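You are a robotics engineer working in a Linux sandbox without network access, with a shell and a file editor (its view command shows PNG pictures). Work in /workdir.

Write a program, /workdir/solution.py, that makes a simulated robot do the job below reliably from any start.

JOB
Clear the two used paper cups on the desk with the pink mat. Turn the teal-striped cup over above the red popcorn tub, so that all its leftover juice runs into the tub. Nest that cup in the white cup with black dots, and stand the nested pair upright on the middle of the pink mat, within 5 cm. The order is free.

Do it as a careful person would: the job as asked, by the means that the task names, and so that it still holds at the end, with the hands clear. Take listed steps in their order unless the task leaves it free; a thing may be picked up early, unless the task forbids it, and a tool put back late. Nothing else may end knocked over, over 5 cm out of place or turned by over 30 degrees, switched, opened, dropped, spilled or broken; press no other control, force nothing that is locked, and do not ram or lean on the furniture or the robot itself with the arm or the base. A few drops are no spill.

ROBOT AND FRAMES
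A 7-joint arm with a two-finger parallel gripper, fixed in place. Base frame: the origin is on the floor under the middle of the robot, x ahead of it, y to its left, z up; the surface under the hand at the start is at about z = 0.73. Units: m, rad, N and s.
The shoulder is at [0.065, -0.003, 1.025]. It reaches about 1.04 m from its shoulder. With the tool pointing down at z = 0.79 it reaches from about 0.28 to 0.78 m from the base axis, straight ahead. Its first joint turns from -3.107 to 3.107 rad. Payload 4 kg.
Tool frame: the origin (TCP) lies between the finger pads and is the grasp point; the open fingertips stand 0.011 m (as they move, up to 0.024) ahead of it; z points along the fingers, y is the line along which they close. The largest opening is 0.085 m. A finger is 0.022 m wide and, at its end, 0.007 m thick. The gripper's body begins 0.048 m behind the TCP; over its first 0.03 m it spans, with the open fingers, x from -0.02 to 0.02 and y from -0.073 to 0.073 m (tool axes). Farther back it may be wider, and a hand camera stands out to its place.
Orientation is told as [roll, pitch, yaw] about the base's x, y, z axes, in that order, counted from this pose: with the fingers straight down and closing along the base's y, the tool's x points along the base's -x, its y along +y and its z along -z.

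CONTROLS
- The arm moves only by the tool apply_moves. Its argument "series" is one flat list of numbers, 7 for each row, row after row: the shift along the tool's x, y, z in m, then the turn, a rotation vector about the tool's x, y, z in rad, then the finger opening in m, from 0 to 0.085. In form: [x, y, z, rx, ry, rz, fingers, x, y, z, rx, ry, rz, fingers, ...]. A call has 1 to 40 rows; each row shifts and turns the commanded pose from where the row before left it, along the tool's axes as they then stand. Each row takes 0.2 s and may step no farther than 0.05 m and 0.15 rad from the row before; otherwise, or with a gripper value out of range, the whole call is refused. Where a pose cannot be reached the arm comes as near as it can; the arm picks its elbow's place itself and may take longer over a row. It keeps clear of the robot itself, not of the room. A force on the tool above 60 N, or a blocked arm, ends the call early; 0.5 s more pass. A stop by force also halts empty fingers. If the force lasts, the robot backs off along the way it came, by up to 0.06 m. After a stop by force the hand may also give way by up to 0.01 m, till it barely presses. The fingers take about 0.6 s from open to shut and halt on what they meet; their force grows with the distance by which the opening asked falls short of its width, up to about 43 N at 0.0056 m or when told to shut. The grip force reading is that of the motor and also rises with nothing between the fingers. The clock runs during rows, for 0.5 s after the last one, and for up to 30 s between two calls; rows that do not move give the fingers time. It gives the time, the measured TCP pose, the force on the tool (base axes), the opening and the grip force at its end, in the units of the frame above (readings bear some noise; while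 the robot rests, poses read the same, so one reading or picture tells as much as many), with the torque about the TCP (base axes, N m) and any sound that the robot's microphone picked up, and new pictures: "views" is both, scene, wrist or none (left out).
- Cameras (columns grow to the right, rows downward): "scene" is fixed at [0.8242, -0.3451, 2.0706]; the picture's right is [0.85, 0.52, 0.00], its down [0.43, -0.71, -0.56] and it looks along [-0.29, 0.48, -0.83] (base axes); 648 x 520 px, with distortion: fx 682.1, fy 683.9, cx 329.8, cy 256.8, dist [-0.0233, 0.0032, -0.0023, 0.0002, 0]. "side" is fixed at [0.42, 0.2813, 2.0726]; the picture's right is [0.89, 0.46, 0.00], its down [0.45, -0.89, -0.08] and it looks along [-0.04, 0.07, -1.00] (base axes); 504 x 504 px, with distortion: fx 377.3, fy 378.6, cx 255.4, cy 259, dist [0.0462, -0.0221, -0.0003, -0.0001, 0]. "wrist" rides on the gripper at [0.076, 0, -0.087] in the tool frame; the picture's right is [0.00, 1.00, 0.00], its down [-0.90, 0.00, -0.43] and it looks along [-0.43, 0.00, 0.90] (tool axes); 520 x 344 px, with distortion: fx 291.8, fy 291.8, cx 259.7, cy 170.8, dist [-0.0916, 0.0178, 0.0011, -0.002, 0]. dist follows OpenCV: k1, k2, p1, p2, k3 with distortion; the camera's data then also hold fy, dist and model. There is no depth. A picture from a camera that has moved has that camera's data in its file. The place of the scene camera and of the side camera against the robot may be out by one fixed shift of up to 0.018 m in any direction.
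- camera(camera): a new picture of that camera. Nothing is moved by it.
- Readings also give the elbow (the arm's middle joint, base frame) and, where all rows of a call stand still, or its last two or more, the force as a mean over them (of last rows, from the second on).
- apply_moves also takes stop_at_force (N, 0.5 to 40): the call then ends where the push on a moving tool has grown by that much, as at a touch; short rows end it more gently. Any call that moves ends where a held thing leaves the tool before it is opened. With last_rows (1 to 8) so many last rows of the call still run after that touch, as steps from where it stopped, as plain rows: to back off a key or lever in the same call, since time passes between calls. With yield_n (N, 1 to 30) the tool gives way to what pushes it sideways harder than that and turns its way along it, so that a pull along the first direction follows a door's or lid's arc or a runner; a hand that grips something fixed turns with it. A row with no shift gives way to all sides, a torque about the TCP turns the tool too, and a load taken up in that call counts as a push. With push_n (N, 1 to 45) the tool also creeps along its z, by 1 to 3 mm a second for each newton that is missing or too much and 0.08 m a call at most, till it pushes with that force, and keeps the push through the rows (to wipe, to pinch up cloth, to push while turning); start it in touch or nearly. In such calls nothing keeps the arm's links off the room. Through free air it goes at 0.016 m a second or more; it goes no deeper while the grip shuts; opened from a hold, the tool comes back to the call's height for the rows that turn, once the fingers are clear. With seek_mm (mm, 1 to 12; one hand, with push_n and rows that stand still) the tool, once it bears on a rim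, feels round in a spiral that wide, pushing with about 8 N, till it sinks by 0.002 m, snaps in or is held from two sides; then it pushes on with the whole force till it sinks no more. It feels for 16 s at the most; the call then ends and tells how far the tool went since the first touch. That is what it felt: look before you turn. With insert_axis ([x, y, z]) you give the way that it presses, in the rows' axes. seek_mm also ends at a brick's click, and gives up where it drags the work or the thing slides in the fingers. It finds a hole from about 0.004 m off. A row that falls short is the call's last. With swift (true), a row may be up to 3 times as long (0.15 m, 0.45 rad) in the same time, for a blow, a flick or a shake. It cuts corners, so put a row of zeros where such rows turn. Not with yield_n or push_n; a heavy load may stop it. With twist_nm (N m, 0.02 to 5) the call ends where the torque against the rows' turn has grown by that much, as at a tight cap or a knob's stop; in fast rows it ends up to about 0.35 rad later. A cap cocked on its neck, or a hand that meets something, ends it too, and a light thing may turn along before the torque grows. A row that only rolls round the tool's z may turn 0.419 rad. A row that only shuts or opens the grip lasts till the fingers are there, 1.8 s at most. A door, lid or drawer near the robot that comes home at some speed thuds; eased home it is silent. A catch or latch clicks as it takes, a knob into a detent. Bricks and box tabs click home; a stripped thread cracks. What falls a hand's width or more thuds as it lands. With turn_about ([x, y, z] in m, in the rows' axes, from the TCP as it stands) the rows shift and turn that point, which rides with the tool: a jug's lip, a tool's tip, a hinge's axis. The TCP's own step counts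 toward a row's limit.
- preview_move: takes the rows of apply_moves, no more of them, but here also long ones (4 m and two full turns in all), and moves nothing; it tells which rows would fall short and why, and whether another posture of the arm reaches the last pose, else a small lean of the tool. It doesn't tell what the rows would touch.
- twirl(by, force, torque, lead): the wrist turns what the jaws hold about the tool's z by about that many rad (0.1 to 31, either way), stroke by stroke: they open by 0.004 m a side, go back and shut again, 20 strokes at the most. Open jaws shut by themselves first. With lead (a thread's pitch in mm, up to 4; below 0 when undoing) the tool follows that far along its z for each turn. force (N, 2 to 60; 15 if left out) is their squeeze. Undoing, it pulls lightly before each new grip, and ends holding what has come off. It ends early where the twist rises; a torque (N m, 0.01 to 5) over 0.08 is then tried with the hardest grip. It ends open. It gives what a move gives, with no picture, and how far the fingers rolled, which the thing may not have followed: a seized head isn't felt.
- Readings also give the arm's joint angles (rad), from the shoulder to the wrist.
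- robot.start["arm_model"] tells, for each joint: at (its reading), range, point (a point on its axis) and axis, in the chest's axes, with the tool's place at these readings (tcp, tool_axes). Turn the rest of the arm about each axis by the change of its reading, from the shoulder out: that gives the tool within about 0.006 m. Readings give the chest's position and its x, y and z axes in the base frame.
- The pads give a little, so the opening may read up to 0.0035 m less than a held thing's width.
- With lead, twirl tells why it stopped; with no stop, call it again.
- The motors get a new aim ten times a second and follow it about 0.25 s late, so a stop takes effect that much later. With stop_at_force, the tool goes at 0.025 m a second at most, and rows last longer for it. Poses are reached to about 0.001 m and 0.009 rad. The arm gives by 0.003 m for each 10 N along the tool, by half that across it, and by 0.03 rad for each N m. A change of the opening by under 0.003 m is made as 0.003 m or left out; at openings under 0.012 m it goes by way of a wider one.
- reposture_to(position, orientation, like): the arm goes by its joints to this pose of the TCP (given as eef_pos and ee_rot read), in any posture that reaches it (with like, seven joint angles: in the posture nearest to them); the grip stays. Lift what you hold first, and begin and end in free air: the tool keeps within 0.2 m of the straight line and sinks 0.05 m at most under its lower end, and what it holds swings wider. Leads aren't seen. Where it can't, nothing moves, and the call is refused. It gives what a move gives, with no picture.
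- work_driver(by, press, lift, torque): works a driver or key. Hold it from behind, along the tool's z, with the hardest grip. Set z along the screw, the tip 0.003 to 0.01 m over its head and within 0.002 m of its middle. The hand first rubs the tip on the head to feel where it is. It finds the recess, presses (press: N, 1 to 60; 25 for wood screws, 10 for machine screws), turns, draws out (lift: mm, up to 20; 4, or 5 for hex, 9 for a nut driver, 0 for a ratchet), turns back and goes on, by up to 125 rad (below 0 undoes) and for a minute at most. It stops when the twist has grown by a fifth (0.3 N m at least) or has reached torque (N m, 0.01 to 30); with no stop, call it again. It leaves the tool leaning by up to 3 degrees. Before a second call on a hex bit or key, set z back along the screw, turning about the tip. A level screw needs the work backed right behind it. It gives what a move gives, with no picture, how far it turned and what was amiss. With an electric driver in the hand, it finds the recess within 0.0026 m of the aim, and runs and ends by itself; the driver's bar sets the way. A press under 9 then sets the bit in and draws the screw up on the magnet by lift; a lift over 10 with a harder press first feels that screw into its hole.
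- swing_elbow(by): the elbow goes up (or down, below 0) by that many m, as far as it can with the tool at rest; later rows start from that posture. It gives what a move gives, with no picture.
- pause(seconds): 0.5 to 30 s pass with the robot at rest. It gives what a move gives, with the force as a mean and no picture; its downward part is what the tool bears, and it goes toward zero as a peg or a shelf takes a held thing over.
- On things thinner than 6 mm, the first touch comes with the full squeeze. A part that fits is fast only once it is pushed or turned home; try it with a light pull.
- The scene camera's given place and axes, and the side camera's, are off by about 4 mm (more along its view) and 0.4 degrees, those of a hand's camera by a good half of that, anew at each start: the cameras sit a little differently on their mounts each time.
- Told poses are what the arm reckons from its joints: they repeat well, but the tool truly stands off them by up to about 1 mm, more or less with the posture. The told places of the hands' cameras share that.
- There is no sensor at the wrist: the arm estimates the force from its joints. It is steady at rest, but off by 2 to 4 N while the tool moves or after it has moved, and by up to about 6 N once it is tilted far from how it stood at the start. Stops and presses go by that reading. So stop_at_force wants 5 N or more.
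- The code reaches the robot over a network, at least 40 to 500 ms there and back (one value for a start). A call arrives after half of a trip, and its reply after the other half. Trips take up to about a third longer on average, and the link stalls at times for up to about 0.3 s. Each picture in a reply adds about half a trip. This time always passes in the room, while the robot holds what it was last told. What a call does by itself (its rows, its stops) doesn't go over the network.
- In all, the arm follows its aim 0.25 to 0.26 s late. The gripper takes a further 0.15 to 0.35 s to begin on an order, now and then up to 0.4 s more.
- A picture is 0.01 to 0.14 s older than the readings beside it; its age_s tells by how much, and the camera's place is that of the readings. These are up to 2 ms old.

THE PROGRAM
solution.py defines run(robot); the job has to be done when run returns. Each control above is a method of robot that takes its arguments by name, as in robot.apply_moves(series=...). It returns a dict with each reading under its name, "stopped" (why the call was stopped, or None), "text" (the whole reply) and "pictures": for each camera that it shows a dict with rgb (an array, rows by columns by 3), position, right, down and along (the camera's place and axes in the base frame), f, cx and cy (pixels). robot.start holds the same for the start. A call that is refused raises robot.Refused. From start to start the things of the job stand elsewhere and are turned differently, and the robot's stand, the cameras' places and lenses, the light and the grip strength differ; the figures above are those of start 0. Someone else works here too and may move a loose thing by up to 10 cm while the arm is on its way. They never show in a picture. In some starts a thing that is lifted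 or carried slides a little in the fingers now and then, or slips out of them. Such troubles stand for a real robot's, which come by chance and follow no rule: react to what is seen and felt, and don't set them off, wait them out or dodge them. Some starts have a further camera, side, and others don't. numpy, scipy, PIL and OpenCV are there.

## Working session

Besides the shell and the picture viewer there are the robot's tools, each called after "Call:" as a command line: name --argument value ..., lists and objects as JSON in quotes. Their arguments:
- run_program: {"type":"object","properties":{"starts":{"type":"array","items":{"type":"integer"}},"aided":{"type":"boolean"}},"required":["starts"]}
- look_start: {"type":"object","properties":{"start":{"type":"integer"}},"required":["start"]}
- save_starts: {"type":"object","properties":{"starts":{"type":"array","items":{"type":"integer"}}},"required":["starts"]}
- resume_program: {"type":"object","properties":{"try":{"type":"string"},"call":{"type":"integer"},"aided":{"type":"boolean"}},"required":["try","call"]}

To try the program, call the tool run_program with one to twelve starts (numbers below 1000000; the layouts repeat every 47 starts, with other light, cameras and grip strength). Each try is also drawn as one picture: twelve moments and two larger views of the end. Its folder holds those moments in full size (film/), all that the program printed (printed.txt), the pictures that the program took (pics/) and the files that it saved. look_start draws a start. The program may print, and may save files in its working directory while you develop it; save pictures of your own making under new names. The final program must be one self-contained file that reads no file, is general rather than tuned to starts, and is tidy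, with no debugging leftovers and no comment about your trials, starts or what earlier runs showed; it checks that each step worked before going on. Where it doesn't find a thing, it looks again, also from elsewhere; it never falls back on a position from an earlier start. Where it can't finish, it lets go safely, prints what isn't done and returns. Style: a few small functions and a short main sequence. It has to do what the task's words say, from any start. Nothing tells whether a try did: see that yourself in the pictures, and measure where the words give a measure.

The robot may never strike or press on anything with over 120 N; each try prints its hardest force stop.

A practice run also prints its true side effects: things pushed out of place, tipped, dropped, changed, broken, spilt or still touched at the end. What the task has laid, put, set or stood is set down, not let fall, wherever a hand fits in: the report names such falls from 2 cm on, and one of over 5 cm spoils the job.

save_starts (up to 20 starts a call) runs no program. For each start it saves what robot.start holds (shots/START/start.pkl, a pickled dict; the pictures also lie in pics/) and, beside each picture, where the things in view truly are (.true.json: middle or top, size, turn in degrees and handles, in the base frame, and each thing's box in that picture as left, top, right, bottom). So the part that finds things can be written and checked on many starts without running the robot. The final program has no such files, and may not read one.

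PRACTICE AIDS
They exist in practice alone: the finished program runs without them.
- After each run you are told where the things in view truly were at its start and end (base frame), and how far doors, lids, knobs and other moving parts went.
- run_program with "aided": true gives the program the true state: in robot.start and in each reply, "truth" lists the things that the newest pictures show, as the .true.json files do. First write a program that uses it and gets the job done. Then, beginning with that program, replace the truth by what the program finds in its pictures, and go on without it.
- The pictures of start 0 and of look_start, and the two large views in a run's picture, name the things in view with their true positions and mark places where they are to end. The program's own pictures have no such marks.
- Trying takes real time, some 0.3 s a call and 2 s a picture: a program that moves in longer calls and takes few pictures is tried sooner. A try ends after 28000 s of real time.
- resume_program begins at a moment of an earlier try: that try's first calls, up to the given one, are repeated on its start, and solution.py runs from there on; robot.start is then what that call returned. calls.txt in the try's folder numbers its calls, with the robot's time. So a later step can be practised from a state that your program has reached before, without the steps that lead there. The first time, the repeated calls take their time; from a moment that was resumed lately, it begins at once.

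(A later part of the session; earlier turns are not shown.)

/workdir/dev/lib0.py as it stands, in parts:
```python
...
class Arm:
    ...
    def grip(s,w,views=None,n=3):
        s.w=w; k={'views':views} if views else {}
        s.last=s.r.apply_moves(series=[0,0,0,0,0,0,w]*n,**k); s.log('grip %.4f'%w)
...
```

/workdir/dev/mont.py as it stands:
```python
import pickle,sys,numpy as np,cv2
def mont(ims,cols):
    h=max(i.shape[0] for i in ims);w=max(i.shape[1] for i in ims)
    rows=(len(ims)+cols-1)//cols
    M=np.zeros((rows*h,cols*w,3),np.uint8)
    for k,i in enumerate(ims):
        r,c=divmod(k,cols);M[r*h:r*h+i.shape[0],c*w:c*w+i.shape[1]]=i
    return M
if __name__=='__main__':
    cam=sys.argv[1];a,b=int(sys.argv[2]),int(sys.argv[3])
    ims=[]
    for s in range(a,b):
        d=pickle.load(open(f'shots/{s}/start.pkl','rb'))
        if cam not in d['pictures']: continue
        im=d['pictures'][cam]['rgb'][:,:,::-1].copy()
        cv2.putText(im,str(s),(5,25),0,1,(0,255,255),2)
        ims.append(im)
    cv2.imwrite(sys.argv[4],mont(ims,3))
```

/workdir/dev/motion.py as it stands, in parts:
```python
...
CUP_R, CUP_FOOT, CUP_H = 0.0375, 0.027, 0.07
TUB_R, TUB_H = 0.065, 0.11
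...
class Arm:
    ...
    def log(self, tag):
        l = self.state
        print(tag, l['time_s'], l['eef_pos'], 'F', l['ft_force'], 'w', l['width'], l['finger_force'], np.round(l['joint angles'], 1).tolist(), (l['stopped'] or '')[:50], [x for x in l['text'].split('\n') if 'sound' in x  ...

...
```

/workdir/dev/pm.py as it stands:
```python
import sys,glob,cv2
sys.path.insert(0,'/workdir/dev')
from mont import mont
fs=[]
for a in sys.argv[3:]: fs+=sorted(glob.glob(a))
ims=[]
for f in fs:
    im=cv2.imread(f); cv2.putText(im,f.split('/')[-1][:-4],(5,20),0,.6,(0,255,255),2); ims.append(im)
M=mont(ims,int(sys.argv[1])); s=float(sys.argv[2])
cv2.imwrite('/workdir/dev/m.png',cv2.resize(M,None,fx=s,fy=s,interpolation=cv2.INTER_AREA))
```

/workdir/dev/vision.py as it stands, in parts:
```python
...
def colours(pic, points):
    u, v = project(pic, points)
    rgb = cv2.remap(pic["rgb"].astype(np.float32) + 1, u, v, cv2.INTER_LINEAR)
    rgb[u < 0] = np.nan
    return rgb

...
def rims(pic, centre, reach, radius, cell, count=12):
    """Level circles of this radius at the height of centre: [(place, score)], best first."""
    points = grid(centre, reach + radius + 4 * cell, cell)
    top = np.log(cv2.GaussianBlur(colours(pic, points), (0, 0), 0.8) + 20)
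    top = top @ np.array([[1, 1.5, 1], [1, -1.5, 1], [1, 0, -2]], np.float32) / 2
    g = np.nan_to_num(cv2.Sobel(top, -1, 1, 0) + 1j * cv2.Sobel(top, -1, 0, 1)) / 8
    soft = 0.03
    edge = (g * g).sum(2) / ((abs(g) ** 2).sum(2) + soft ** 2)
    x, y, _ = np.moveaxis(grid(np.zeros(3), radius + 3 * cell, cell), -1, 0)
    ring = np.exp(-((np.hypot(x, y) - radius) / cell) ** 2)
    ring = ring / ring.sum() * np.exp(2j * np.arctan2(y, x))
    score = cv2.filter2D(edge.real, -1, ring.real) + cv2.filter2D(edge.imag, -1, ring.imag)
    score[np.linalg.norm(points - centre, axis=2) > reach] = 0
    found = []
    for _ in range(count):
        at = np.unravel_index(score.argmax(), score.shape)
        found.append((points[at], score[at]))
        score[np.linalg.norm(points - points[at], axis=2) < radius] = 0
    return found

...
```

View /workdir/dev/m.png

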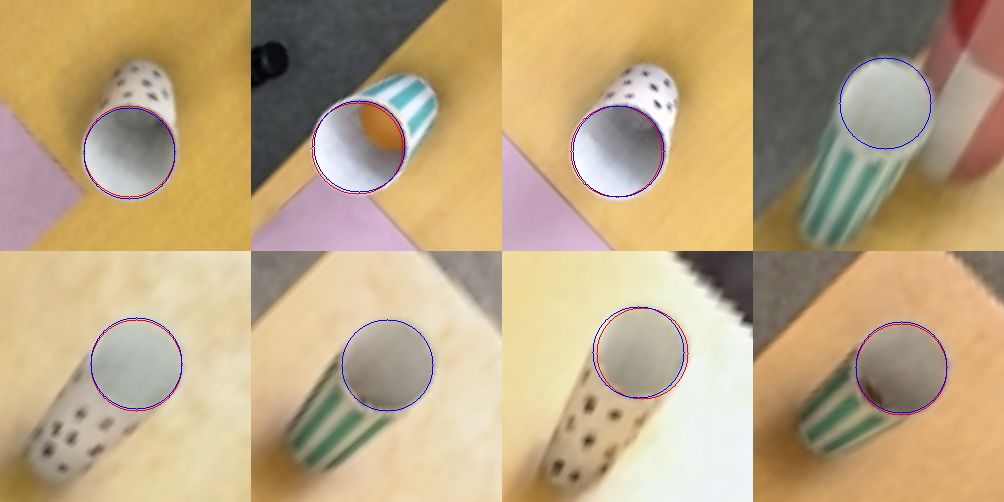

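```bash
cd /workdir; sed -i 's/axis=2) < radius\] = 0/axis=2) < 1.4 * radius] = 0/' dev/vision.py; cat >> dev/vision.py <<'E'

def wall(pic, rim, radius, side, depths):
    """Colours of the wall that faces the camera: the near outside (side 1) or the far inside (side -1)."""
    towards = side * (pic["position"] - rim)
    angle, depth = np.meshgrid(np.arctan2(towards[1], towards[0]) + np.linspace(-0.8, 0.8, 25), np.linspace(*depths, 12))
    r = radius - 0.15 * depth
    rgb = colours(pic, rim + np.dstack([r * np.cos(angle), r * np.sin(angle), -depth])).reshape(-1, 3)
    return rgb[np.isfinite(rgb[:, 0])]

def feats(pic,c,R):
    i=wall(pic,c,R,-1,(0.005,0.018)); o=wall(pic,c,R,1,(0.015,0.06))
    if len(i)<100 or len(o)<100: return None
    m=np.median(i,0); sat=np.median(np.ptp(i,axis=1)/i.max(1))
    gi=(m[1]-m[0])/(m[1]+m[0])
    teal=np.mean((o[:,1]-o[:,0])/(o[:,1]+o[:,0])>max(gi,0)+0.05)
    L=o.sum(1); dots=np.percentile(L,3)/np.median(L)
    red=np.mean((i[:,0]>1.3*i[:,1])&(i[:,2]>0.72*i[:,1]))
    v=pic['position']-c
    return dict(sat=sat,bright=m.max(),even=np.percentile(i.sum(1),5)/m.sum(),teal=teal,dots=dots,ob=np.median(L)/m.sum(),red=red,view=np.degrees(np.arctan2(np.hypot(*v[:2]),v[2])))
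E
cat > dev/t3.py <<'E'
import sys,pickle,json,time,warnings
warnings.simplefilter('ignore')
sys.path.insert(0,'dev')
from vision import *
rows={}
for s in range(20):
  d=pickle.load(open(f'shots/{s}/start.pkl','rb'))
  T=json.load(open(f'shots/{s}/pics/000_scene.true.json'))['things']
  for cam in ('scene','wrist','side'):
    pic=d['pictures'][cam]
    for R,z,tt in ((CUP_R,.8,(('teal',T[0]),('dot',T[2]))),(TUB_R,.84,(('tub',T[1]),))):
      for p,sc in rims(pic,np.array([.4,.1,z]),.85,R,.003,20):
        f=feats(pic,p,R)
        if f is None: continue
        k='false%d'%(R>.05)
        for n,t in tt:
            if np.linalg.norm(p[:2]-t['centre'][:2])<(.04 if cam!='wrist' else .015): k=n
        rows.setdefault((k,cam),[]).append((s,p,sc,f))
pickle.dump(rows,open('dev/rows.pkl','wb'))
for k in sorted(rows):
    if k[0].startswith('false'): continue
    v=rows[k]; print(k,len(v),'score %.2f-%.2f'%(min(x[2] for x in v),max(x[2] for x in v)),' '.join('%s %.2f-%.2f'%(n,min(x[3][n] for x in v),max(x[3][n] for x in v)) for n in v[0][3]))
for k in sorted(rows):
    if not k[0].startswith('false'): continue
    v=[x for x in rows[k] if (x[3]['red']>.6 if k[0]=='false1' else x[3]['sat']<.25 and x[3]['bright']>80 and x[3]['even']>.7 and x[3]['ob']>.6)]
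    print(k,len(v))
    for x in sorted(v,key=lambda x:-x[2])[:5]: print('   ',x[0],x[1].round(2),'%.2f'%x[2],' '.join('%s %.2f'%a for a in x[3].items()))
E
python3 dev/t3.py
```

```text
('dot', 'scene') 22 score 0.33-0.92 sat 0.00-0.18 bright 101.90-255.90 even 0.67-0.99 teal 0.00-0.00 dots 0.37-0.96 ob 0.69-1.36 red 0.00-0.00 view 16.83-57.11
('dot', 'side') 20 score 0.80-0.92 sat 0.03-0.27 bright 110.38-222.43 even 0.84-0.96 teal 0.00-0.00 dots 0.69-0.90 ob 0.71-1.39 red 0.00-0.00 view 4.33-34.29
('dot', 'wrist') 17 score 0.39-0.91 sat 0.02-0.18 bright 148.34-226.15 even 0.16-0.94 teal 0.00-0.00 dots 0.36-0.72 ob 0.68-0.87 red 0.00-0.01 view 36.19-55.81
('teal', 'scene') 23 score 0.40-0.90 sat 0.00-0.81 bright 95.75-255.94 even 0.68-0.97 teal 0.00-0.77 dots 0.58-0.94 ob 0.64-1.37 red 0.00-0.00 view 22.09-56.23
('teal', 'side') 20 score 0.78-0.93 sat 0.02-0.35 bright 149.04-226.60 even 0.77-0.96 teal 0.00-0.54 dots 0.64-0.87 ob 0.56-1.11 red 0.00-0.00 view 1.03-31.76
('teal', 'wrist') 20 score 0.40-0.90 sat 0.02-0.24 bright 66.57-217.40 even 0.48-0.98 teal 0.08-0.64 dots 0.54-0.76 ob 0.53-1.67 red 0.00-0.01 view 20.10-51.02
('tub', 'scene') 20 score 0.54-0.83 sat 0.35-0.69 bright 122.70-255.29 even 0.68-0.85 teal 0.00-0.00 dots 0.54-0.84 ob 0.80-1.36 red 0.68-1.00 view 19.93-59.87
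('tub', 'side') 20 score 0.71-0.89 sat 0.38-0.74 bright 127.89-185.42 even 0.62-0.83 teal 0.00-0.00 dots 0.51-0.86 ob 0.93-1.50 red 0.79-1.00 view 6.28-37.23
('tub', 'wrist') 14 score 0.24-0.84 sat 0.19-0.72 bright 45.89-187.49 even 0.34-0.92 teal 0.00-0.00 dots 0.27-0.79 ob 0.93-2.14 red 0.48-1.00 view 28.70-54.62
('false0', 'scene') 82
    15 [0.38 0.92 0.8 ] 0.60 sat 0.12 bright 188.45 even 0.95 teal 0.00 dots 0.42 ob 1.40 red 0.00 view 42.44
    18 [-0.13  0.16  0.8 ] 0.56 sat 0.07 bright 81.70 even 0.91 teal 0.00 dots 0.91 ob 1.15 red 0.00 view 52.72
    16 [ 0.6 -0.2  0.8] 0.50 sat 0.08 bright 133.26 even 0.89 teal 0.00 dots 0.83 ob 0.71 red 0.00 view 55.25
    14 [-0.3  -0.01  0.8 ] 0.50 sat 0.04 bright 92.64 even 0.78 teal 0.00 dots 0.54 ob 1.01 red 0.00 view 54.67
    8 [0.36 0.91 0.8 ] 0.50 sat 0.16 bright 147.61 even 0.79 teal 0.00 dots 0.50 ob 0.98 red 0.00 view 57.64
('false0', 'side') 107
    5 [ 0.16 -0.41  0.8 ] 0.57 sat 0.02 bright 196.70 even 0.72 teal 0.00 dots 0.94 ob 0.91 red 0.00 view 43.53
    11 [0.57 0.38 0.8 ] 0.55 sat 0.13 bright 161.58 even 0.70 teal 0.00 dots 0.92 ob 1.19 red 0.00 view 21.40
    14 [0.35 0.94 0.8 ] 0.53 sat 0.15 bright 204.33 even 0.71 teal 0.00 dots 0.99 ob 1.09 red 0.00 view 17.21
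    19 [0.87 0.47 0.8 ] 0.52 sat 0.21 bright 157.23 even 0.97 teal 0.00 dots 0.94 ob 1.40 red 0.00 view 29.36
    13 [ 0.05 -0.19  0.8 ] 0.52 sat 0.05 bright 201.44 even 0.89 teal 0.00 dots 0.65 ob 1.04 red 0.00 view 37.35
('false0', 'wrist') 76
    11 [0.45 0.71 0.8 ] 0.56 sat 0.09 bright 220.86 even 0.73 teal 0.00 dots 0.87 ob 0.73 red 0.00 view 54.42
    7 [ 0.68 -0.09  0.8 ] 0.50 sat 0.19 bright 83.99 even 0.93 teal 0.00 dots 0.93 ob 2.43 red 0.00 view 56.17
    10 [0.5  0.55 0.8 ] 0.49 sat 0.21 bright 213.58 even 0.98 teal 0.00 dots 0.96 ob 0.90 red 0.00 view 53.43
    17 [0.59 0.92 0.8 ] 0.46 sat 0.06 bright 127.86 even 0.97 teal 0.00 dots 0.84 ob 1.35 red 0.00 view 58.66
    17 [0.53 0.57 0.8 ] 0.44 sat 0.18 bright 232.26 even 0.98 teal 0.00 dots 0.99 ob 1.00 red 0.00 view 47.80
('false1', 'scene') 6
    19 [ 0.43 -0.29  0.84] 0.52 sat 0.44 bright 153.22 even 0.76 teal 0.00 dots 0.96 ob 1.23 red 0.61 view 48.96
    3 [0.42 0.69 0.84] 0.45 sat 0.45 bright 214.94 even 0.59 teal 0.00 dots 0.45 ob 0.60 red 0.84 view 58.25
    16 [0.53 0.51 0.84] 0.39 sat 0.46 bright 165.58 even 0.82 teal 0.00 dots 0.96 ob 1.39 red 0.60 view 43.27
    15 [-0.11  0.75  0.84] 0.37 sat 0.40 bright 222.86 even 0.63 teal 0.00 dots 0.79 ob 0.52 red 0.76 view 51.11
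    5 [0.64 0.15 0.84] 0.36 sat 0.59 bright 160.41 even 0.73 teal 0.00 dots 0.95 ob 1.70 red 0.77 view 38.97
('false1', 'side') 8
    11 [0.51 0.14 0.84] 0.48 sat 0.37 bright 140.88 even 0.72 teal 0.00 dots 0.91 ob 1.50 red 0.62 view 26.27
    19 [0.41 0.74 0.84] 0.43 sat 0.35 bright 212.90 even 0.66 teal 0.00 dots 0.72 ob 0.58 red 0.69 view 38.99
    8 [0.64 0.21 0.84] 0.40 sat 0.40 bright 111.83 even 0.69 teal 0.00 dots 0.88 ob 1.65 red 0.75 view 26.38
    13 [0.47 0.22 0.84] 0.39 sat 0.44 bright 163.77 even 0.75 teal 0.00 dots 0.90 ob 1.29 red 0.60 view 24.86
    16 [0.56 0.44 0.84] 0.37 sat 0.39 bright 136.96 even 0.78 teal 0.00 dots 0.93 ob 1.46 red 0.62 view 28.10
('false1', 'wrist') 7
    4 [ 0.51 -0.04  0.84] 0.43 sat 0.43 bright 124.66 even 0.45 teal 0.00 dots 0.56 ob 1.98 red 0.77 view 27.71
    19 [ 0.42 -0.32  0.84] 0.37 sat 0.58 bright 143.52 even 0.49 teal 0.00 dots 0.79 ob 1.78 red 0.66 view 40.43
    8 [0.6  0.16 0.84] 0.36 sat 0.52 bright 156.85 even 0.67 teal 0.00 dots 0.93 ob 1.61 red 0.61 view 34.87
    16 [0.58 0.34 0.84] 0.31 sat 0.66 bright 120.38 even 0.69 teal 0.00 dots 0.90 ob 2.02 red 1.00 view 48.50
    2 [0.64 0.15 0.84] 0.30 sat 0.56 bright 114.43 even 0.57 teal 0.00 dots 0.82 ob 1.83 red 0.84 view 39.13
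```

```bash
cd /workdir; python3 dev/pm.py 3 0.7 runs/006_start0/pics/0{25,26,27,28,30,31}_wrist.png; cat > dev/chair.py <<'E'
import sys,pickle,json
import numpy as np
def ray(s,u,v):
    p=pickle.load(open(f'shots/{s}/start.pkl','rb'))['pictures']['scene']
    m=json.load(open(f'shots/{s}/pics/000_scene.true.json'))['things'][3]['centre']
    d=p['along']+p['right']*(u-p['cx'])/p['f']+p['down']*(v-p['cy'])/p['fy']
    return p['position']-np.r_[m[:2],0],d/np.linalg.norm(d)
L=[ray(14,552,106),ray(17,572,132),ray(5,420,57),ray(9,585,262)]
A=sum(np.eye(3)-np.outer(d,d) for o,d in L);b=sum((np.eye(3)-np.outer(d,d))@o for o,d in L)
x=np.linalg.solve(A,b);print('chair top middle rel. to mat',x,[np.linalg.norm(np.cross(x-o,d)).round(3) for o,d in L])
E
python3 dev/chair.py
```

```text
chair top middle rel. to mat [-0.47708238 -0.08814878  1.10296199] [np.float64(0.044), np.float64(0.028), np.float64(0.04), np.float64(0.051)]
```

View /workdir/dev/m.png

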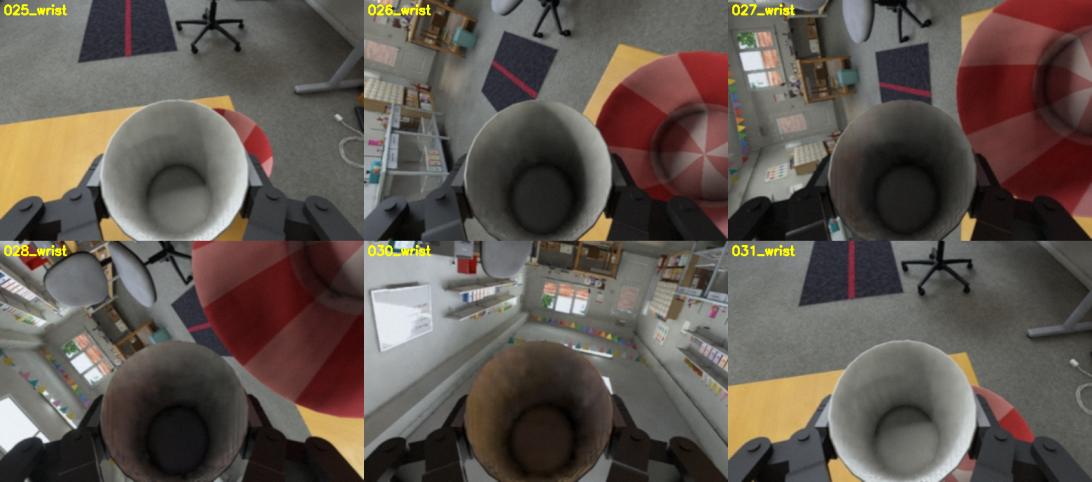

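```bash
cd /workdir; cat > dev/main.py <<'E'
"""Empty the teal-striped cup into the popcorn tub and nest it in the dotted cup on the middle of the pink mat."""
import cv2
import numpy as np
from scipy.spatial.transform import Rotation

UP = np.array([0.0, 0.0, 1.0])
FLAT = np.array([1.0, 1.0, 0.0])

# The things (m). A cup or the tub is known by the centre of its rim.
DESK_Z, MAT_Z, MAT_SIZE = 0.73, 0.733, (0.50, 0.72)
CUP_R, CUP_FOOT_R, CUP_H = 0.0375, 0.027, 0.07
RADIUS = {"teal": CUP_R, "dotted": CUP_R, "tub": 0.0645}
HEIGHT = {"teal": CUP_H, "dotted": CUP_H, "tub": 0.11}
WORKSPACE, WORKSPACE_R = np.array([0.4, 0.1, 0.0]), 0.85

# The arm: link lengths, the joint ranges that plans keep to, and the hand as balls (x, y, z, radius; tool frame).
SHOULDER, UPPER_ARM, FOREARM, HAND = np.array([0.06, 0.0, 1.025]), 0.421, 0.314, 0.309
JOINT_LOW = np.array([-2.9, -2.0, -1.0, 0.55, -2.6, -1.85, -2.8])
JOINT_HIGH = np.array([2.9, 2.0, 1.0, 2.38, 2.6, 1.85, 2.8])
BALLS = np.array([(x, side * y, z, r) for side in (-1, 1) for x, y, z, r in [
    (0, .046, .003, .012), (0, .05, -.022, .015), (0, .055, -.06, .021), (0, .035, -.09, .025),
    (.076, .005, -.1, .025), (.06, .025, -.16, .025), (0, 0, -.1, .04), (0, 0, -.14, .046),
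    (0, 0, -.19, .048), (0, 0, -.25, .05), (0, 0, -.31, .055)]])
TOOL_DOWN = np.diag([-1.0, 1.0, -1.0])
HEADINGS = np.radians(np.arange(-180, 180, 6))
PITCH, TRAVEL_Z, OPEN = np.radians(30), 0.945, 0.085

# Grips as (depth of the TCP under the rim, opening). The body grip leaves the lip free for pouring;
# the rim grip lets the cup go deep into another. Both squeeze the paper by about 4 N.
BODY_GRIP, RIM_GRIP = (0.018, 0.066), (0.0, 0.0685)
NEST_GAP = 0.018


class Trouble(Exception):
    """A step did not work out."""


# ---------------------------------------------------------------- geometry and planning

def turn(vector):
    return Rotation.from_rotvec(vector).as_matrix()


def ahead(heading):
    return np.array([np.cos(heading), np.sin(heading), 0.0])


def bearing(vector):
    return np.arctan2(vector[1], vector[0])


def apart(a, b):
    return np.linalg.norm((a - b)[:2])


def at_height(point, z):
    return np.array([point[0], point[1], z])


def facing(heading, pitch=PITCH, roll=0.0):
    """Tool axes with the fingers towards heading, pitched down, and the hand camera on top."""
    return Rotation.from_euler("ZYZ", [heading, np.pi / 2 + pitch, roll + np.pi]).as_matrix()


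def joints(p, R):
    """Joint angles of the elbow-up posture for a tool pose."""
    roll = np.arctan2(-R[2, 1], R[2, 0])
    d = p - HAND * R[:, 2] - SHOULDER
    bend = np.arccos(np.clip((d @ d - UPPER_ARM ** 2 - FOREARM ** 2) / (2 * UPPER_ARM * FOREARM), -1, 1))
    lean = np.arctan2(np.hypot(*d[:2]), d[2]) - np.arctan2(FOREARM * np.sin(bend), UPPER_ARM + FOREARM * np.cos(bend))
    forearm = Rotation.from_euler("ZY", [bearing(d), lean + bend]).as_matrix()
    wrist = forearm.T @ R @ turn((np.pi - roll) * UP)
    a, b, c = np.arctan2(wrist[1, 2], wrist[0, 2]), np.arccos(wrist[2, 2]), np.arctan2(wrist[2, 1], -wrist[2, 0])
    if abs(c) > np.pi / 2:
        a, b, c = a - np.pi * np.sign(a), -b, c - np.pi * np.sign(c)
    return np.array([bearing(d), lean, 0.0, bend, -a, b, -c - roll])


def clearance(way, obstacles):
    """The least gap between the hand, at the poses of a way, and upright things given as (rim, radius)."""
    balls = np.array([p + BALLS[:, :3] @ R.T for p, R in way])
    gaps = [np.hypot(np.maximum(np.linalg.norm((balls - rim) * FLAT, axis=2) - radius, 0),
                     np.maximum(balls[..., 2] - rim[2], 0)) - BALLS[:, 3] for rim, radius in obstacles]
    return np.min(gaps, initial=1.0)


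def best_way(ways, obstacles, open_side):
    """The key of the way that is in easy reach, clears the obstacles and keeps the wrist to the open side."""
    def cost(way):
        q = np.array([joints(p, R) for p, R in way])
        excess = np.maximum(JOINT_LOW - q, q - JOINT_HIGH).max()
        gap = clearance(way, obstacles)
        return (30 * max(excess, 0) + 2 * max(excess + 0.15, 0) + 300 * max(0.012 - gap, 0) + 25 * max(0.05 - gap, 0)
                + 0.25 * np.abs(q[:, 4]).max() + 0.2 * way[-1][1][:, 2] @ open_side)
    return min(ways, key=lambda key: cost(ways[key]))


def grip_pose(rim, heading, depth):
    return rim - depth * UP + 0.003 * ahead(heading), facing(heading)


def pick_way(rim, heading, depth):
    """Poses to take a cup: look at it, close in, pass its rim, grip it, lift it."""
    p, R = grip_pose(rim, heading, depth)
    near = at_height(p - 0.07 * ahead(heading), rim[2] + 0.03)
    return [(at_height(p - 0.11 * ahead(heading), TRAVEL_Z), R), (near, R), (p - 0.035 * R[:, 2], R), (p, R),
            (at_height(p, TRAVEL_Z), R)]


def nest_way(rim, heading, side):
    """Poses to nest a held cup: see the other cup past it, hover, enter."""
    p, R = grip_pose(rim + NEST_GAP * UP, heading, RIM_GRIP[0])
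    above = p + (CUP_H + 0.003) * UP
    return [(above - 0.1 * ahead(heading) + side * 0.11 * R[:, 1], R), (above, R), (p, R)]


def pour_way(tub, heading, side):
    """Poses that roll a held cup upside down with its lip over the tub's middle and the hand just clear of the tub."""
    p, R = grip_pose(np.zeros(3), heading, BODY_GRIP[0])
    rim, axis, way = -R.T @ p, R.T @ UP, []
    for degrees in range(5, 171, 5):
        R = facing(heading, PITCH * min((170 - degrees) / 55, 1), side * np.radians(degrees))
        up = R @ axis
        slope = (up * up[2] - UP) / np.hypot(*up[:2])
        lip = R @ rim + CUP_R * slope
        foot = R @ rim - CUP_H * up + CUP_FOOT_R * slope
        lowest = min(lip[2], foot[2], (BALLS[:, :3] @ R[2] - BALLS[:, 3]).min())
        way.append((tub - 0.012 * ahead(bearing(up)) - lip * FLAT + (0.02 - lowest) * UP, R))
    return way


# ---------------------------------------------------------------- vision

def colours(pic, points):
    """The picture's colours at a grid of base-frame points; NaN outside of it."""
    x, y, z = np.moveaxis((points - pic["position"]) @ np.c_[pic["right"], pic["down"], pic["along"]], -1, 0)
    x, y = x / np.maximum(z, 1e-3), y / np.maximum(z, 1e-3)
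    k1, k2, p1, p2, k3 = pic.get("dist", np.zeros(5))
    s = np.minimum(x * x + y * y, 2.0)
    k = 1 + s * (k1 + s * (k2 + s * k3))
    u = pic["cx"] + pic["f"] * (x * k + 2 * p1 * x * y + p2 * (s + 2 * x * x))
    v = pic["cy"] + pic.get("fy", pic["f"]) * (y * k + 2 * p2 * x * y + p1 * (s + 2 * y * y))
    rows, columns = pic["rgb"].shape[:2]
    rgb = cv2.remap(pic["rgb"].astype(np.float32) + 1, u.astype(np.float32), v.astype(np.float32), cv2.INTER_LINEAR)
    rgb[(s >= 2) | (u < 0) | (u > columns - 1) | (v < 0) | (v > rows - 1)] = np.nan
    return rgb


def grid(centre, half, cell):
    steps = cell * np.arange(-round(half / cell), round(half / cell) + 1)
    x, y = np.meshgrid(steps, steps)
    return centre + np.dstack([x, y, 0 * x])


def circles(pic, centre, reach, radius, cell):
    """Yields (place, score from 0 to 1) of level circles of a radius within reach of centre, the clearest first."""
    points = grid(centre, reach + radius + 5 * cell, cell)
    top_view = np.log(cv2.GaussianBlur(colours(pic, points), (0, 0), 0.8) + 20)
    top_view = top_view @ np.float32([[1, 1.5, 1], [1, -1.5, 1], [1, 0, -2]]) / 2
    slope = np.nan_to_num(cv2.Sobel(top_view, -1, 1, 0) + 1j * cv2.Sobel(top_view, -1, 0, 1)) / 8
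    edge = (slope ** 2).sum(2) / ((abs(slope) ** 2).sum(2) + 0.03 ** 2)
    x, y, _ = np.moveaxis(grid(np.zeros(3), radius + 4 * cell, cell), -1, 0)
    ring = np.exp(-((np.hypot(x, y) - radius) / max(cell, 0.0015)) ** 2)
    ring = ring / ring.sum() * np.exp(2j * np.arctan2(y, x))
    score = cv2.filter2D(edge.real, -1, ring.real) + cv2.filter2D(edge.imag, -1, ring.imag)
    score[np.linalg.norm(points - centre, axis=2) > reach] = 0
    while score.max() > 0:
        peak = np.unravel_index(score.argmax(), score.shape)
        yield points[peak], score[peak]
        score[np.linalg.norm(points - points[peak], axis=2) < 1.4 * radius] = 0


def wall(pic, rim, radius, angles, depths):
    """Red, green and blue samples of a tapered wall; angle 0 is the side towards the camera."""
    angle, depth = np.meshgrid(bearing(pic["position"] - rim) + np.linspace(*angles, 36), np.linspace(*depths, 12))
    r = radius - depth * (CUP_R - CUP_FOOT_R) / CUP_H
    rgb = colours(pic, rim + np.dstack([r * np.cos(angle), r * np.sin(angle), -depth])).reshape(-1, 3)
    return rgb[np.isfinite(rgb[:, 0])].T


def looks_like(pic, kind, rim):
    """Whether the walls under a rim have the colours of that kind of thing."""
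    if kind == "tub":
        r, g, b = wall(pic, rim, RADIUS[kind] - 0.005, (-np.pi, np.pi), (0, 0.008))
        return np.sum((r > 1.35 * g) & (b > 0.72 * g)) > 0.3 * 432
    inside = wall(pic, rim, CUP_R, (np.pi - 0.8, np.pi + 0.8), (0.005, 0.018))
    outside = wall(pic, rim, CUP_R, (-0.8, 0.8), (0.015, 0.06))
    if min(inside.shape[1], outside.shape[1]) < 200:
        return False
    paper = np.median(inside, axis=1)
    if paper.min() < 0.7 * paper.max() or paper.max() < 70:
        return False
    teal = np.mean(outside[1] / outside[0] > 1.1 * max(paper[1] / paper[0], 1))
    shade = outside.sum(0)
    return teal > 0.1 if kind == "teal" else teal < 0.02 and np.percentile(shade, 3) < 0.85 * np.median(shade)


def spot(pic, kind, centre, reach, least):
    """The rim of the clearest thing of that kind within reach of centre, or None."""
    for rim, score in circles(pic, centre, reach, RADIUS[kind], 0.003):
        if score < least:
            return None
        if looks_like(pic, kind, rim):
            return next(circles(pic, rim, 0.005, RADIUS[kind], 0.0007), (rim,))[0]


def pink_area(pic, points):
    r, g, b = np.moveaxis(cv2.GaussianBlur(colours(pic, points), (0, 0), 1), -1, 0)
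    pink = (r + b > 2.2 * g) & (r > 1.05 * g) & (b > g) & (g > 60) & (r < 1.7 * g)
    return cv2.morphologyEx(pink.astype(np.uint8), cv2.MORPH_OPEN, np.ones((7, 7)))


def mat_corners(pics):
    """The corners of the mat from as few of the pictures as show its whole extent, or None."""
    points, pink = grid(at_height(WORKSPACE, MAT_Z), 1.2, 0.004), 0
    for pic in pics:
        pink = pink | pink_area(pic, points)
        count, labels, stats, _ = cv2.connectedComponentsWithStats(pink)
        pieces = sorted(range(1, count), key=lambda i: -stats[i, cv2.CC_STAT_AREA])
        for n in range(1, min(len(pieces), 3) + 1):
            box = cv2.minAreaRect(np.float32(points[np.isin(labels, pieces[:n])][:, :2]))
            if np.allclose(sorted(box[1]), MAT_SIZE, atol=0.035):
                return cv2.boxPoints(box)


def has_juice(pic, rim):
    r, g, b = np.moveaxis(colours(pic, grid(rim - 0.06 * UP, 0.016, 0.002)), -1, 0)
    return np.mean((b < 0.45 * r) & (r > g)) > 0.2


# ---------------------------------------------------------------- the robot

class Arm:
    """Moves the tool through base-frame poses (position, axes)."""

    def __init__(self, robot):
        self.robot, self.reading, self.opening = robot, robot.start, OPEN
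        self.held = None

    def pose(self):
        turned = Rotation.from_euler("xyz", self.reading["ee_rot"]).as_matrix()
        return np.array(self.reading["eef_pos"]), turned @ TOOL_DOWN

    def picture(self, camera="wrist"):
        reply = self.robot.camera(camera=camera)
        if "eef_pos" in reply:
            self.reading = reply
        return reply["pictures"][camera]

    def fingers(self, opening, rows=5):
        """Sets the opening and gives the fingers time until their readings are steady."""
        self.opening = opening
        for _ in range(5):
            before = self.reading["width"]
            self.reading = self.robot.apply_moves(series=[0, 0, 0, 0, 0, 0, opening] * rows)
            steady = abs(self.reading["width"] - (OPEN if opening == OPEN else before)) < 0.0007
            if steady and not self.reading["stopped"]:
                return
            rows = 2

    def gripping(self):
        return self.reading["finger_force"] > 1.2

    def follow(self, way, step=0.045, angle=0.13):
        """Goes through the poses in straight steps; raises Trouble if stopped, or if a held cup is lost."""
        (p, R), steps = self.pose(), []
        for q, Q in way:
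            spin = Rotation.from_matrix(R.T @ Q).as_rotvec()
            n = int(np.ceil(max(np.linalg.norm(q - p) / step, np.linalg.norm(spin) / angle, 1)))
            steps += [(p + (q - p) * i / n, R @ turn(spin * i / n)) for i in range(1, n + 1)]
            p, R = q, Q
        for _ in range(6):
            (p, R), rows = self.pose(), []
            for q, Q in steps[:40]:
                rows += [*R.T @ (q - p), *Rotation.from_matrix(R.T @ Q).as_rotvec(), self.opening]
                p, R = q, Q
            self.reading = self.robot.apply_moves(series=[float(x) for x in rows])
            stop, (p, R) = self.reading["stopped"], self.pose()
            misses = [np.linalg.norm(q - p) + 0.1 * np.linalg.norm(Q - R) for q, Q in steps[:40]]
            if self.held and (stop or not self.gripping()):
                self.fingers(self.opening, 2)
                if not self.gripping():
                    self.held = None
                    raise Trouble("the cup slipped out of the fingers")
            if stop and "left the tool" in stop:
                steps = steps[int(np.argmin(misses)):]
            elif stop or misses[-1] > 0.015:
                raise Trouble(f"the arm did not get there ({stop})")
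            else:
                steps = steps[40:]
            if not steps:
                return
        raise Trouble("the move was stopped again and again")

    def rise(self):
        """Goes straight up to travel height and levels the hand."""
        p, R = self.pose()
        p = at_height(p, max(p[2], TRAVEL_Z))
        self.follow([(p, R), (p, facing(bearing(R[:, 2])))], step=0.03)

    def travel(self, p, R, step=0.04):
        """Goes over everything to a pose, the wrist on an arc round the shoulder."""
        def polar(p, R):
            wrist = p - HAND * R[:, 2] - SHOULDER
            off = (bearing(R[:, 2]) - bearing(wrist) + np.pi) % (2 * np.pi) - np.pi
            return np.array([np.hypot(*wrist[:2]), bearing(wrist), off, max(p[2], TRAVEL_Z)])
        start, end = polar(*self.pose()), polar(p, R)
        way = []
        for t in np.linspace(0, np.pi, int(abs(end - start) @ [1, 0.7, 0.27, 1] / step) + 3):
            reach, azimuth, off, z = start + (end - start) * (1 - np.cos(t)) / 2
            Q = facing(azimuth + off)
            way.append((at_height(SHOULDER + reach * ahead(azimuth) + HAND * Q[:, 2], z), Q))
        self.follow(way + [(p, R)], step=min(1.2 * step, 0.045))

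    def take_posture(self, azimuth):
        """Brings the arm from any posture to the elbow-up one, high over the desk."""
        for offset, z in ((0, 1.1), (0, 1.2), (0.4, 1.15), (-0.4, 1.15)):
            p, R = at_height(0.7 * ahead(azimuth + offset), z), facing(azimuth + offset)
            try:
                self.reading = self.robot.reposture_to(
                    position=p.tolist(), like=joints(p, R).tolist(),
                    orientation=Rotation.from_matrix(R @ TOOL_DOWN).as_euler("xyz").tolist())
                return
            except self.robot.Refused:
                continue
        raise Trouble("the arm finds no way to its working posture")


class Desk:
    """Where the things are, as last seen."""

    def __init__(self, arm):
        self.arm, self.at, self.corners = arm, {}, None
        self.bias = np.zeros(3)

    def views(self, fixed=True):
        """Yields pictures of the desk: from the fixed cameras, then from the hand, sweeping over it."""
        for camera in ("scene", "side"):
            if fixed and camera in self.arm.robot.start["pictures"]:
                yield self.arm.picture(camera)
        for azimuth in (0.3, 0.85, 1.3, -0.25, -0.8):
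            for reach, pitch in ((0.5, 1.1), (0.66, 0.7)):
                p, R = at_height(reach * ahead(azimuth), 1.12), facing(azimuth, pitch)
                self.arm.rise()
                self.arm.follow([(p, R)])
                yield self.arm.picture()

    def search(self, kind, fixed=True):
        for pic in self.views(fixed):
            rim = spot(pic, kind, at_height(WORKSPACE, DESK_Z + HEIGHT[kind]), WORKSPACE_R, 0.5 if fixed else 0.7)
            if rim is not None:
                self.at[kind] = self.standing(kind, rim)
                return
        raise Trouble(f"the {kind} one is nowhere to be seen standing")

    def survey(self):
        self.corners = mat_corners(self.views())
        if self.corners is None:
            raise Trouble("the pink mat is nowhere to be seen")
        for kind in RADIUS:
            self.search(kind)

    def middle(self):
        return at_height(self.corners.mean(0) + self.bias[:2], MAT_Z)

    def standing(self, kind, place):
        """The rim of a thing that stands at a place, on the mat or on the bare desk."""
        on_mat = cv2.pointPolygonTest(self.corners, (place - self.bias)[:2].tolist(), False) > 0
        return at_height(place, (MAT_Z if on_mat else DESK_Z) + HEIGHT[kind])

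    def look(self, scene=True):
        """Follows things that were moved and learns the scene camera's bias. Returns the kinds the hand camera saw."""
        wrist, scene = self.arm.picture(), self.arm.picture("scene") if scene else None
        corners = mat_corners([scene]) if scene else None
        if corners is not None:
            self.corners = corners
        seen = set()
        for kind in set(self.at) - {self.arm.held}:
            near = spot(wrist, kind, self.at[kind], 0.13, 0.6)
            far = spot(scene, kind, self.at[kind], 0.13, 0.58) if scene else None
            if near is not None:
                seen.add(kind)
                self.at[kind] = self.standing(kind, near)
                if far is not None and apart(near, far) < 0.04:
                    self.bias = near - far
            elif far is not None and apart(far + self.bias, self.at[kind]) > 0.015:
                self.at[kind] = self.standing(kind, far + self.bias)
        return seen

    def obstacles(self, *but):
        return [(rim, RADIUS[kind]) for kind, rim in self.at.items() if kind not in but]

    def plan(self, ways, *but):
        return best_way(ways, self.obstacles(*but), ahead(bearing(self.at["tub"] - self.middle())))


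# ---------------------------------------------------------------- the job

def inspect(arm, desk, kind, depth):
    """Brings the hand to where it sees a cup well and has a clear way to it. Returns that way's heading."""
    for misses in range(6):
        expected = desk.at[kind]
        heading = desk.plan({h: pick_way(expected, h, depth) for h in HEADINGS}, kind)
        room = clearance(pick_way(expected, heading, depth), desk.obstacles(kind))
        arm.travel(*pick_way(expected, heading, depth)[0])
        seen = kind in desk.look()
        way = pick_way(desk.at[kind], heading, depth)
        if apart(desk.at[kind], expected) > 0.035 or clearance(way, desk.obstacles(kind)) < min(room - 0.004, 0.03):
            continue
        if seen:
            return heading
        desk.search(kind, fixed=misses % 2 == 0)
    raise Trouble(f"the {kind} cup was not where it seemed to be")


def pick(arm, desk, kind, grip):
    """Takes a cup between the fingers, making sure at each stage that it still stands there."""
    depth, opening = grip
    heading = inspect(arm, desk, kind, depth)
    rim = desk.at[kind]
    arm.follow(pick_way(rim, heading, depth)[1:2], step=0.03)
    if kind not in desk.look(scene=False) or apart(desk.at[kind], rim) > 0.005:
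        raise Trouble(f"the {kind} cup has moved")
    rim = desk.at[kind]
    way = pick_way(rim, heading, depth)
    arm.follow(way[2:4], step=0.015)
    place, score = next(circles(arm.picture(), rim, 0.02, CUP_R, 0.002), (rim, 0))
    if score < 0.4 or apart(place, rim) > 0.007:
        raise Trouble(f"the {kind} cup is not between the fingers")
    arm.fingers(opening)
    if arm.reading["finger_force"] < 2:
        arm.fingers(opening - 0.003)
    if not arm.gripping():
        raise Trouble(f"the fingers did not take the {kind} cup")
    arm.held = kind
    arm.follow([(way[3][0] + 0.015 * UP, way[3][1])], step=0.005)
    arm.picture()


def let_go(arm):
    arm.held = None
    arm.fingers(OPEN)
    p, R = arm.pose()
    arm.follow([(p + 0.04 * UP, R)], step=0.02)


def set_down(arm, desk, place, grip):
    """Stands the held cup at a place."""
    kind, rim = arm.held, desk.standing(arm.held, place)
    ways = {h: pick_way(rim + 0.0005 * UP, h, grip[0]) for h in HEADINGS}
    *_, (p, R), above = ways[desk.plan(ways, kind)]
    arm.travel(*above, step=0.03)
    arm.follow([(p + 0.02 * UP, R)], step=0.03)
    arm.picture()
    arm.follow([(p, R)], step=0.006)
    desk.at[kind] = rim
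    let_go(arm)


def centre_dotted(arm, desk):
    """Stands the dotted cup on the middle of the mat."""
    pick(arm, desk, "dotted", BODY_GRIP)
    set_down(arm, desk, desk.middle(), BODY_GRIP)
    inspect(arm, desk, "dotted", BODY_GRIP[0])
    if apart(desk.at["dotted"], desk.middle()) > 0.025:
        raise Trouble("the dotted cup is off the middle of the mat")


def pour(arm, desk):
    """Turns the held cup over above the tub, once the tub is seen under its lip."""
    for _ in range(4):
        tub = desk.at["tub"]
        ways = {(h, side): pour_way(tub, h, side) for h in HEADINGS[::2] for side in (-1, 1)}
        heading, side = desk.plan({key: way[::-3] for key, way in ways.items()}, "teal", "tub")
        way = ways[heading, side]
        level = (way[0][0], facing(heading))
        arm.travel(*level, step=0.025)
        arm.follow(way[:7], step=0.02, angle=0.09)
        found = spot(arm.picture(), "tub", tub, 0.12, 0.22)
        if found is not None and apart(found, tub) < 0.015:
            way = pour_way(found, heading, side)
            arm.follow(way[6:24], step=0.02, angle=0.045)
            arm.follow(way[24:] + way[-1:] * 12, step=0.02, angle=0.09)
            arm.picture()
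            arm.follow(way[::-2] + [level])
            return
        arm.follow([level], angle=0.09)
        if found is None:
            desk.search("tub")
        else:
            desk.at["tub"] = found
    raise Trouble("the tub was not under the cup")


def empty_teal(arm, desk):
    """Pours the juice into the tub and stands the teal cup beside the dotted one."""
    pick(arm, desk, "teal", BODY_GRIP)
    pour(arm, desk)
    p, R = arm.pose()
    if has_juice(arm.picture(), p + BODY_GRIP[0] * UP):
        raise Trouble("there is still juice in the teal cup")
    dotted = desk.at["dotted"]
    set_down(arm, desk, dotted + 0.16 * ahead(bearing(desk.at["tub"] - dotted)), BODY_GRIP)


def nest(arm, desk):
    """Lowers the teal cup into the dotted one."""
    pick(arm, desk, "teal", RIM_GRIP)
    for _ in range(4):
        expected = desk.at["dotted"]
        heading, side = desk.plan({(h, side): nest_way(expected, h, side) for h in HEADINGS for side in (-1, 1)},
                                  "teal", "dotted")
        arm.travel(*nest_way(expected, heading, side)[0], step=0.03)
        if "dotted" not in desk.look():
            desk.search("dotted")
        elif apart(desk.at["dotted"], expected) < 0.01:
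            break
    else:
        raise Trouble("the dotted cup was not where it seemed to be")
    _, above, inside = nest_way(desk.at["dotted"], heading, side)
    arm.follow([above], step=0.025)
    arm.picture()
    arm.follow([inside], step=0.007)
    arm.picture()
    let_go(arm)
    del desk.at["teal"]
    inspect(arm, desk, "dotted", BODY_GRIP[0])


def attempt(step, arm, desk, tries=5):
    for left in reversed(range(tries)):
        try:
            return step(arm, desk)
        except Trouble as trouble:
            print(f"{step.__name__}: {trouble}")
            if arm.held:
                arm.rise()
                set_down(arm, desk, desk.at[arm.held], BODY_GRIP)
            let_go(arm)
            arm.rise()
            if not left:
                raise


def run(robot):
    arm = Arm(robot)
    desk = Desk(arm)
    desk.survey()
    arm.take_posture(bearing(desk.at["dotted"]))
    for step in (centre_dotted, empty_teal, nest):
        attempt(step, arm, desk)
    print("done")
E
cat > dev/t4.py <<'E'
import sys,pickle,json,time,warnings
sys.path.insert(0,'dev')
from main import *
for s in range(20):
  d=pickle.load(open(f'shots/{s}/start.pkl','rb'))
  T=json.load(open(f'shots/{s}/pics/000_scene.true.json'))['things']
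  o=''
  for cam in ('scene','side','wrist'):
    pic=d['pictures'][cam]; o+=' |'
    for k,t in (('teal',T[0]),('dotted',T[2]),('tub',T[1])):
        r=spot(pic,k,at_height(WORKSPACE,DESK_Z+HEIGHT[k]),WORKSPACE_R,.5 if cam!='wrist' else .7)
        o+=' %4s'%('-' if r is None else round(1000*apart(r,np.array(t['centre']))))
    c=mat_corners([pic]); o+=' m%3s'%('-' if c is None else round(1000*apart(np.r_[c.mean(0),0],np.array(T[3]['centre']))))
  print('%2d'%s,o)
E
python3 dev/t4.py
```

```text
 0  |   19   22   13 m 23 |    -  258    6 m  9 |    3    2    - m  -
 1  |    7   16   12 m 16 |   11   13   10 m  5 |    4    -    - m  -
 2  |   20   21   26 m 11 |    -    4    7 m  2 |    1    3    - m  -
 3  |   13    8   13 m  - |    -   11   12 m 15 |    4    5    - m  4
 4  |   22   23   12 m 32 |    -    -   11 m  7 |    2    3    4 m  -
 5  |    9   10   13 m  6 |    2    -    3 m  4 |    5    -    - m  -
 6  |   18   19   23 m 11 |    -    6    8 m 10 |    -    -    3 m  -
 7  |   14   11   18 m 17 |    -  265    8 m  5 |    4    6    - m  -
 8  |   18   22   17 m 26 |   16   13   13 m  7 |    3    8    2 m  -
 9  |   19   19   21 m 12 |    -  256    6 m 12 |    2    2    - m  -
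10  |    6    7    5 m  4 |    -    7    5 m  2 |    2    -    - m  -
11  |   12   10   12 m 11 |    6  941    4 m  6 |    3    -    - m  -
12  |    7    2    4 m  4 |    -  316    9 m 14 |    5    5    - m  -
13  |   21   22   25 m 12 |    -  819   17 m  9 |    1    1    1 m  -
14  |   11    7   14 m  5 |    -    6    6 m  4 |    -    -    - m  -
15  |   11  564    9 m 12 |    -  501    8 m  9 |    -    4    - m  -
16  |   13    9   12 m  1 |   12   13   12 m  9 |    4    5    - m  -
17  |   20   22   23 m 13 |    -   12   13 m  8 |    3    -    3 m  -
18  |   18   12   20 m  3 |   16   18   18 m  9 |    4    6    6 m  -
19  |   24   27   33 m 12 |    -    8    8 m 13 |    2    2    - m  -
```

```bash
cd /workdir; python3 - <<'E'
s=open('dev/main.py').read()
s=s.replace('''    if min(inside.shape[1], outside.shape[1]) < 200:
        return False
''','''    slant = apart(pic["position"], rim) / (pic["position"] - rim)[2]
    if slant < 0.26 or min(inside.shape[1], outside.shape[1]) < 200:
        return False
''')
s=s.replace('''    return teal > 0.1 if kind == "teal" else teal < 0.02 and np.percentile(shade, 3) < 0.85 * np.median(shade)
''','''    dots = slant < 0.45 or np.percentile(shade, 3) < 0.85 * np.median(shade)
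    return teal > 0.1 if kind == "teal" else teal < 0.02 and dots
''')
s=s.replace("(b > g) & (g > 60)","(b > 0.9 * g) & (g > 60)")
open('dev/main.py','w').write(s)
E
python3 dev/t4.py | cut -c1-50 | sed -n '1p;4p;5p;9p;12p;14p;16p'
cat > dev/wrap.py <<'E'


# ================= development logging only
import pickle as _pk, sys as _sys
_run = run
class _Log:
    def __init__(s, robot):
        s._r = robot; s.start = robot.start; s.Refused = robot.Refused; s.rec = []; s.n = 0; s.f = open('trace.txt', 'w')
    def __getattr__(s, name):
        def call(**k):
            r = getattr(s._r, name)(**k); s.n += 1
            fr = _sys._getframe(1); st = []
            while fr and fr.f_code.co_name not in ('run', 'attempt'): st.append(fr.f_code.co_name); fr = fr.f_back
            line = '%d %s %s' % (s.n, '/'.join(st[::-1]), k.get('camera', len(k.get('series', [])) // 7))
            if 'eef_pos' in r:
                line += ' t%.1f %s w%.1f f%.1f Fz%.0f' % (r['time_s'], np.round(r['eef_pos'], 3).tolist(), 1000 * r['width'], r['finger_force'], r['ft_force'][2])
                if name != 'camera': line += ' q%s el%s' % (np.round(r['joint angles'], 1).tolist(), np.round(r['elbow'], 2).tolist())
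            if r.get('stopped'): line += ' STOP ' + r['stopped'][:60]
            line += ''.join(' ##' + x for x in r['text'].split('\n') if 'sound' in x or 'heard' in x or 'short' in x)
            if name == 'camera' and 'truth' in r:
                line += ' T:' + ' '.join('%s%s/%d' % (t['name'][:1], t['centre'], t['tilt']) for t in r['truth'] if t['name'] in ('treat cup', 'popcorn tub'))
            s.f.write(line + '\n'); s.f.flush()
            s.rec.append((s.n, name, '/'.join(st[::-1]), {a: b for a, b in r.items() if a != 'pictures'}, dict(_D[0].at) if _D else {}, list(r.get('pictures', {}))))
            return r
        return call
_D = []
_init = Desk.__init__
def _i(s, arm): _init(s, arm); _D.append(s)
Desk.__init__ = _i
def run(robot):
    r = _Log(robot)
    try: _run(r)
    finally: _pk.dump(r.rec, open('rec.pkl', 'wb'))
E
cat dev/main.py dev/wrap.py > solution.py
```

```text
 0  |   19   22   13 m 23 |    -    7    6 m  8 | 
 3  |   13    8   13 m 16 |    -  648   12 m 13 | 
 4  |   22   23   12 m 32 |    -    -   11 m  7 | 
 8  |   18   22   17 m 28 |   16   13   13 m  7 | 
11  |   12   10   12 m 11 |    6    5    4 m  6 | 
13  |   21   22   25 m 13 |    -  184   17 m  9 | 
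15  |   11    6    9 m 12 |    -   13    8 m  9 | 
```

Call:
run_program --starts '[0,4]' --aided true

```text
start 0: the program crashed; ended at 182 s after 104 calls; force stops 0; side effects: treat cup is still touched; picture: runs/007_start0/film.png
truly, at the start (base frame, m): treat cup middle [0.553, 0.295, 0.765], turned 139.0 degrees; popcorn tub middle [0.544, 0.071, 0.785], turned 32.0 degrees; treat cup middle [0.693, 0.51, 0.765], turned 59.0 degrees; pink desk mat middle [0.216, 0.654, 0.731], turned 47.0 degrees
truly, at the end (base frame, m): treat cup middle [0.316, 0.488, 1.101], turned -151.0 degrees; popcorn tub middle [0.544, 0.071, 0.785], turned 32.0 degrees; treat cup middle [0.213, 0.666, 0.768], turned 97.0 degrees; pink desk mat middle [0.216, 0.654, 0.731], turned 47.0 degrees
empty_teal: the arm did not get there (None)
empty_teal: the arm did not get there (None)
Traceback (most recent call last):
  File "solution.py", line 535, in attempt
    return step(arm, desk)
  File "solution.py", line 500, in empty_teal
    pour(arm, desk)
    ~~~~^^^^^^^^^^^
  File "solution.py", line 491, in pour
    desk.search("tub")
    ~~~~~~~~~~~^^^^^^^
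  File "solution.py", line 351, in search
    for pic in self.views(fixed):
               ~~~~~~~~~~^^^^^^^
  File "solution.py", line 347, in views
    self.arm.follow([(p, R)])
    ~~~~~~~~~~~~~~~^^^^^^^^^^
  File "solution.py", line 290, in follow
    raise Trouble(f"the arm did not get there ({stop})")
<run_path>.Trouble: the arm did not get there (None)

During handling of the above exception, another exception occurred:

Traceback (most recent call last):
  File "solution.py", line 586, in run
    try: _run(r)
         ~~~~^^^
  File "solution.py", line 553, in run
    attempt(step, arm, desk)
    ~~~~~~~^^^^^^^^^^^^^^^^^
  File "solution.py", line 539, in attempt
    arm.rise()
    ~~~~~~~~^^
  File "solution.py", line 301, in rise
    self.follow([(p, R), (p, facing(bearing(R[:, 2])))], step=0.03)
    ~~~~~~~~~~~^^^^^^^^^^^^^^^^^^^^^^^^^^^^^^^^^^^^^^^^^^^^^^^^^^^^
  File "solution.py", line 290, in follow
    raise Trouble(f"the arm did not get there ({stop})")
<run_path>.Trouble: the arm did not get there (None)

start 4: the program crashed; ended at 322 s after 163 calls; force stops 0; side effects: none; picture: runs/007_start4/film.png
truly, at the start (base frame, m): treat cup middle [0.331, 0.148, 0.765], turned 12.0 degrees; popcorn tub middle [0.605, -0.03, 0.785], turned 41.0 degrees; treat cup middle [0.538, 0.32, 0.765], turned -140.0 degrees; pink desk mat middle [0.18, 0.619, 0.731], turned 47.0 degrees
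truly, at the end (base frame, m): treat cup middle [0.314, 0.151, 0.765], turned 21.0 degrees; popcorn tub middle [0.605, -0.03, 0.785], turned 41.0 degrees; treat cup middle [0.165, 0.633, 0.768], turned -93.0 degrees; pink desk mat middle [0.18, 0.619, 0.731], turned 47.0 degrees
centre_dotted: the dotted cup has moved
empty_teal: the arm did not get there (None)
empty_teal: the arm did not get there (None)
empty_teal: the arm did not get there (None)
empty_teal: the arm did not get there (None)
empty_teal: the arm did not get there (None)
Traceback (most recent call last):
  File "solution.py", line 586, in run
    try: _run(r)
         ~~~~^^^
  File "solution.py", line 553, in run
    attempt(step, arm, desk)
    ~~~~~~~^^^^^^^^^^^^^^^^^
  File "solution.py", line 535, in attempt
    return step(arm, desk)
  File "solution.py", line 500, in empty_teal
    pour(arm, desk)
    ~~~~^^^^^^^^^^^
  File "solution.py", line 485, in pour
    arm.follow(way[24:] + way[-1:] * 12, step=0.02, angle=0.09)
    ~~~~~~~~~~^^^^^^^^^^^^^^^^^^^^^^^^^^^^^^^^^^^^^^^^^^^^^^^^^
  File "solution.py", line 290, in follow
    raise Trouble(f"the arm did not get there ({stop})")
<run_path>.Trouble: the arm did not get there (None)
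```

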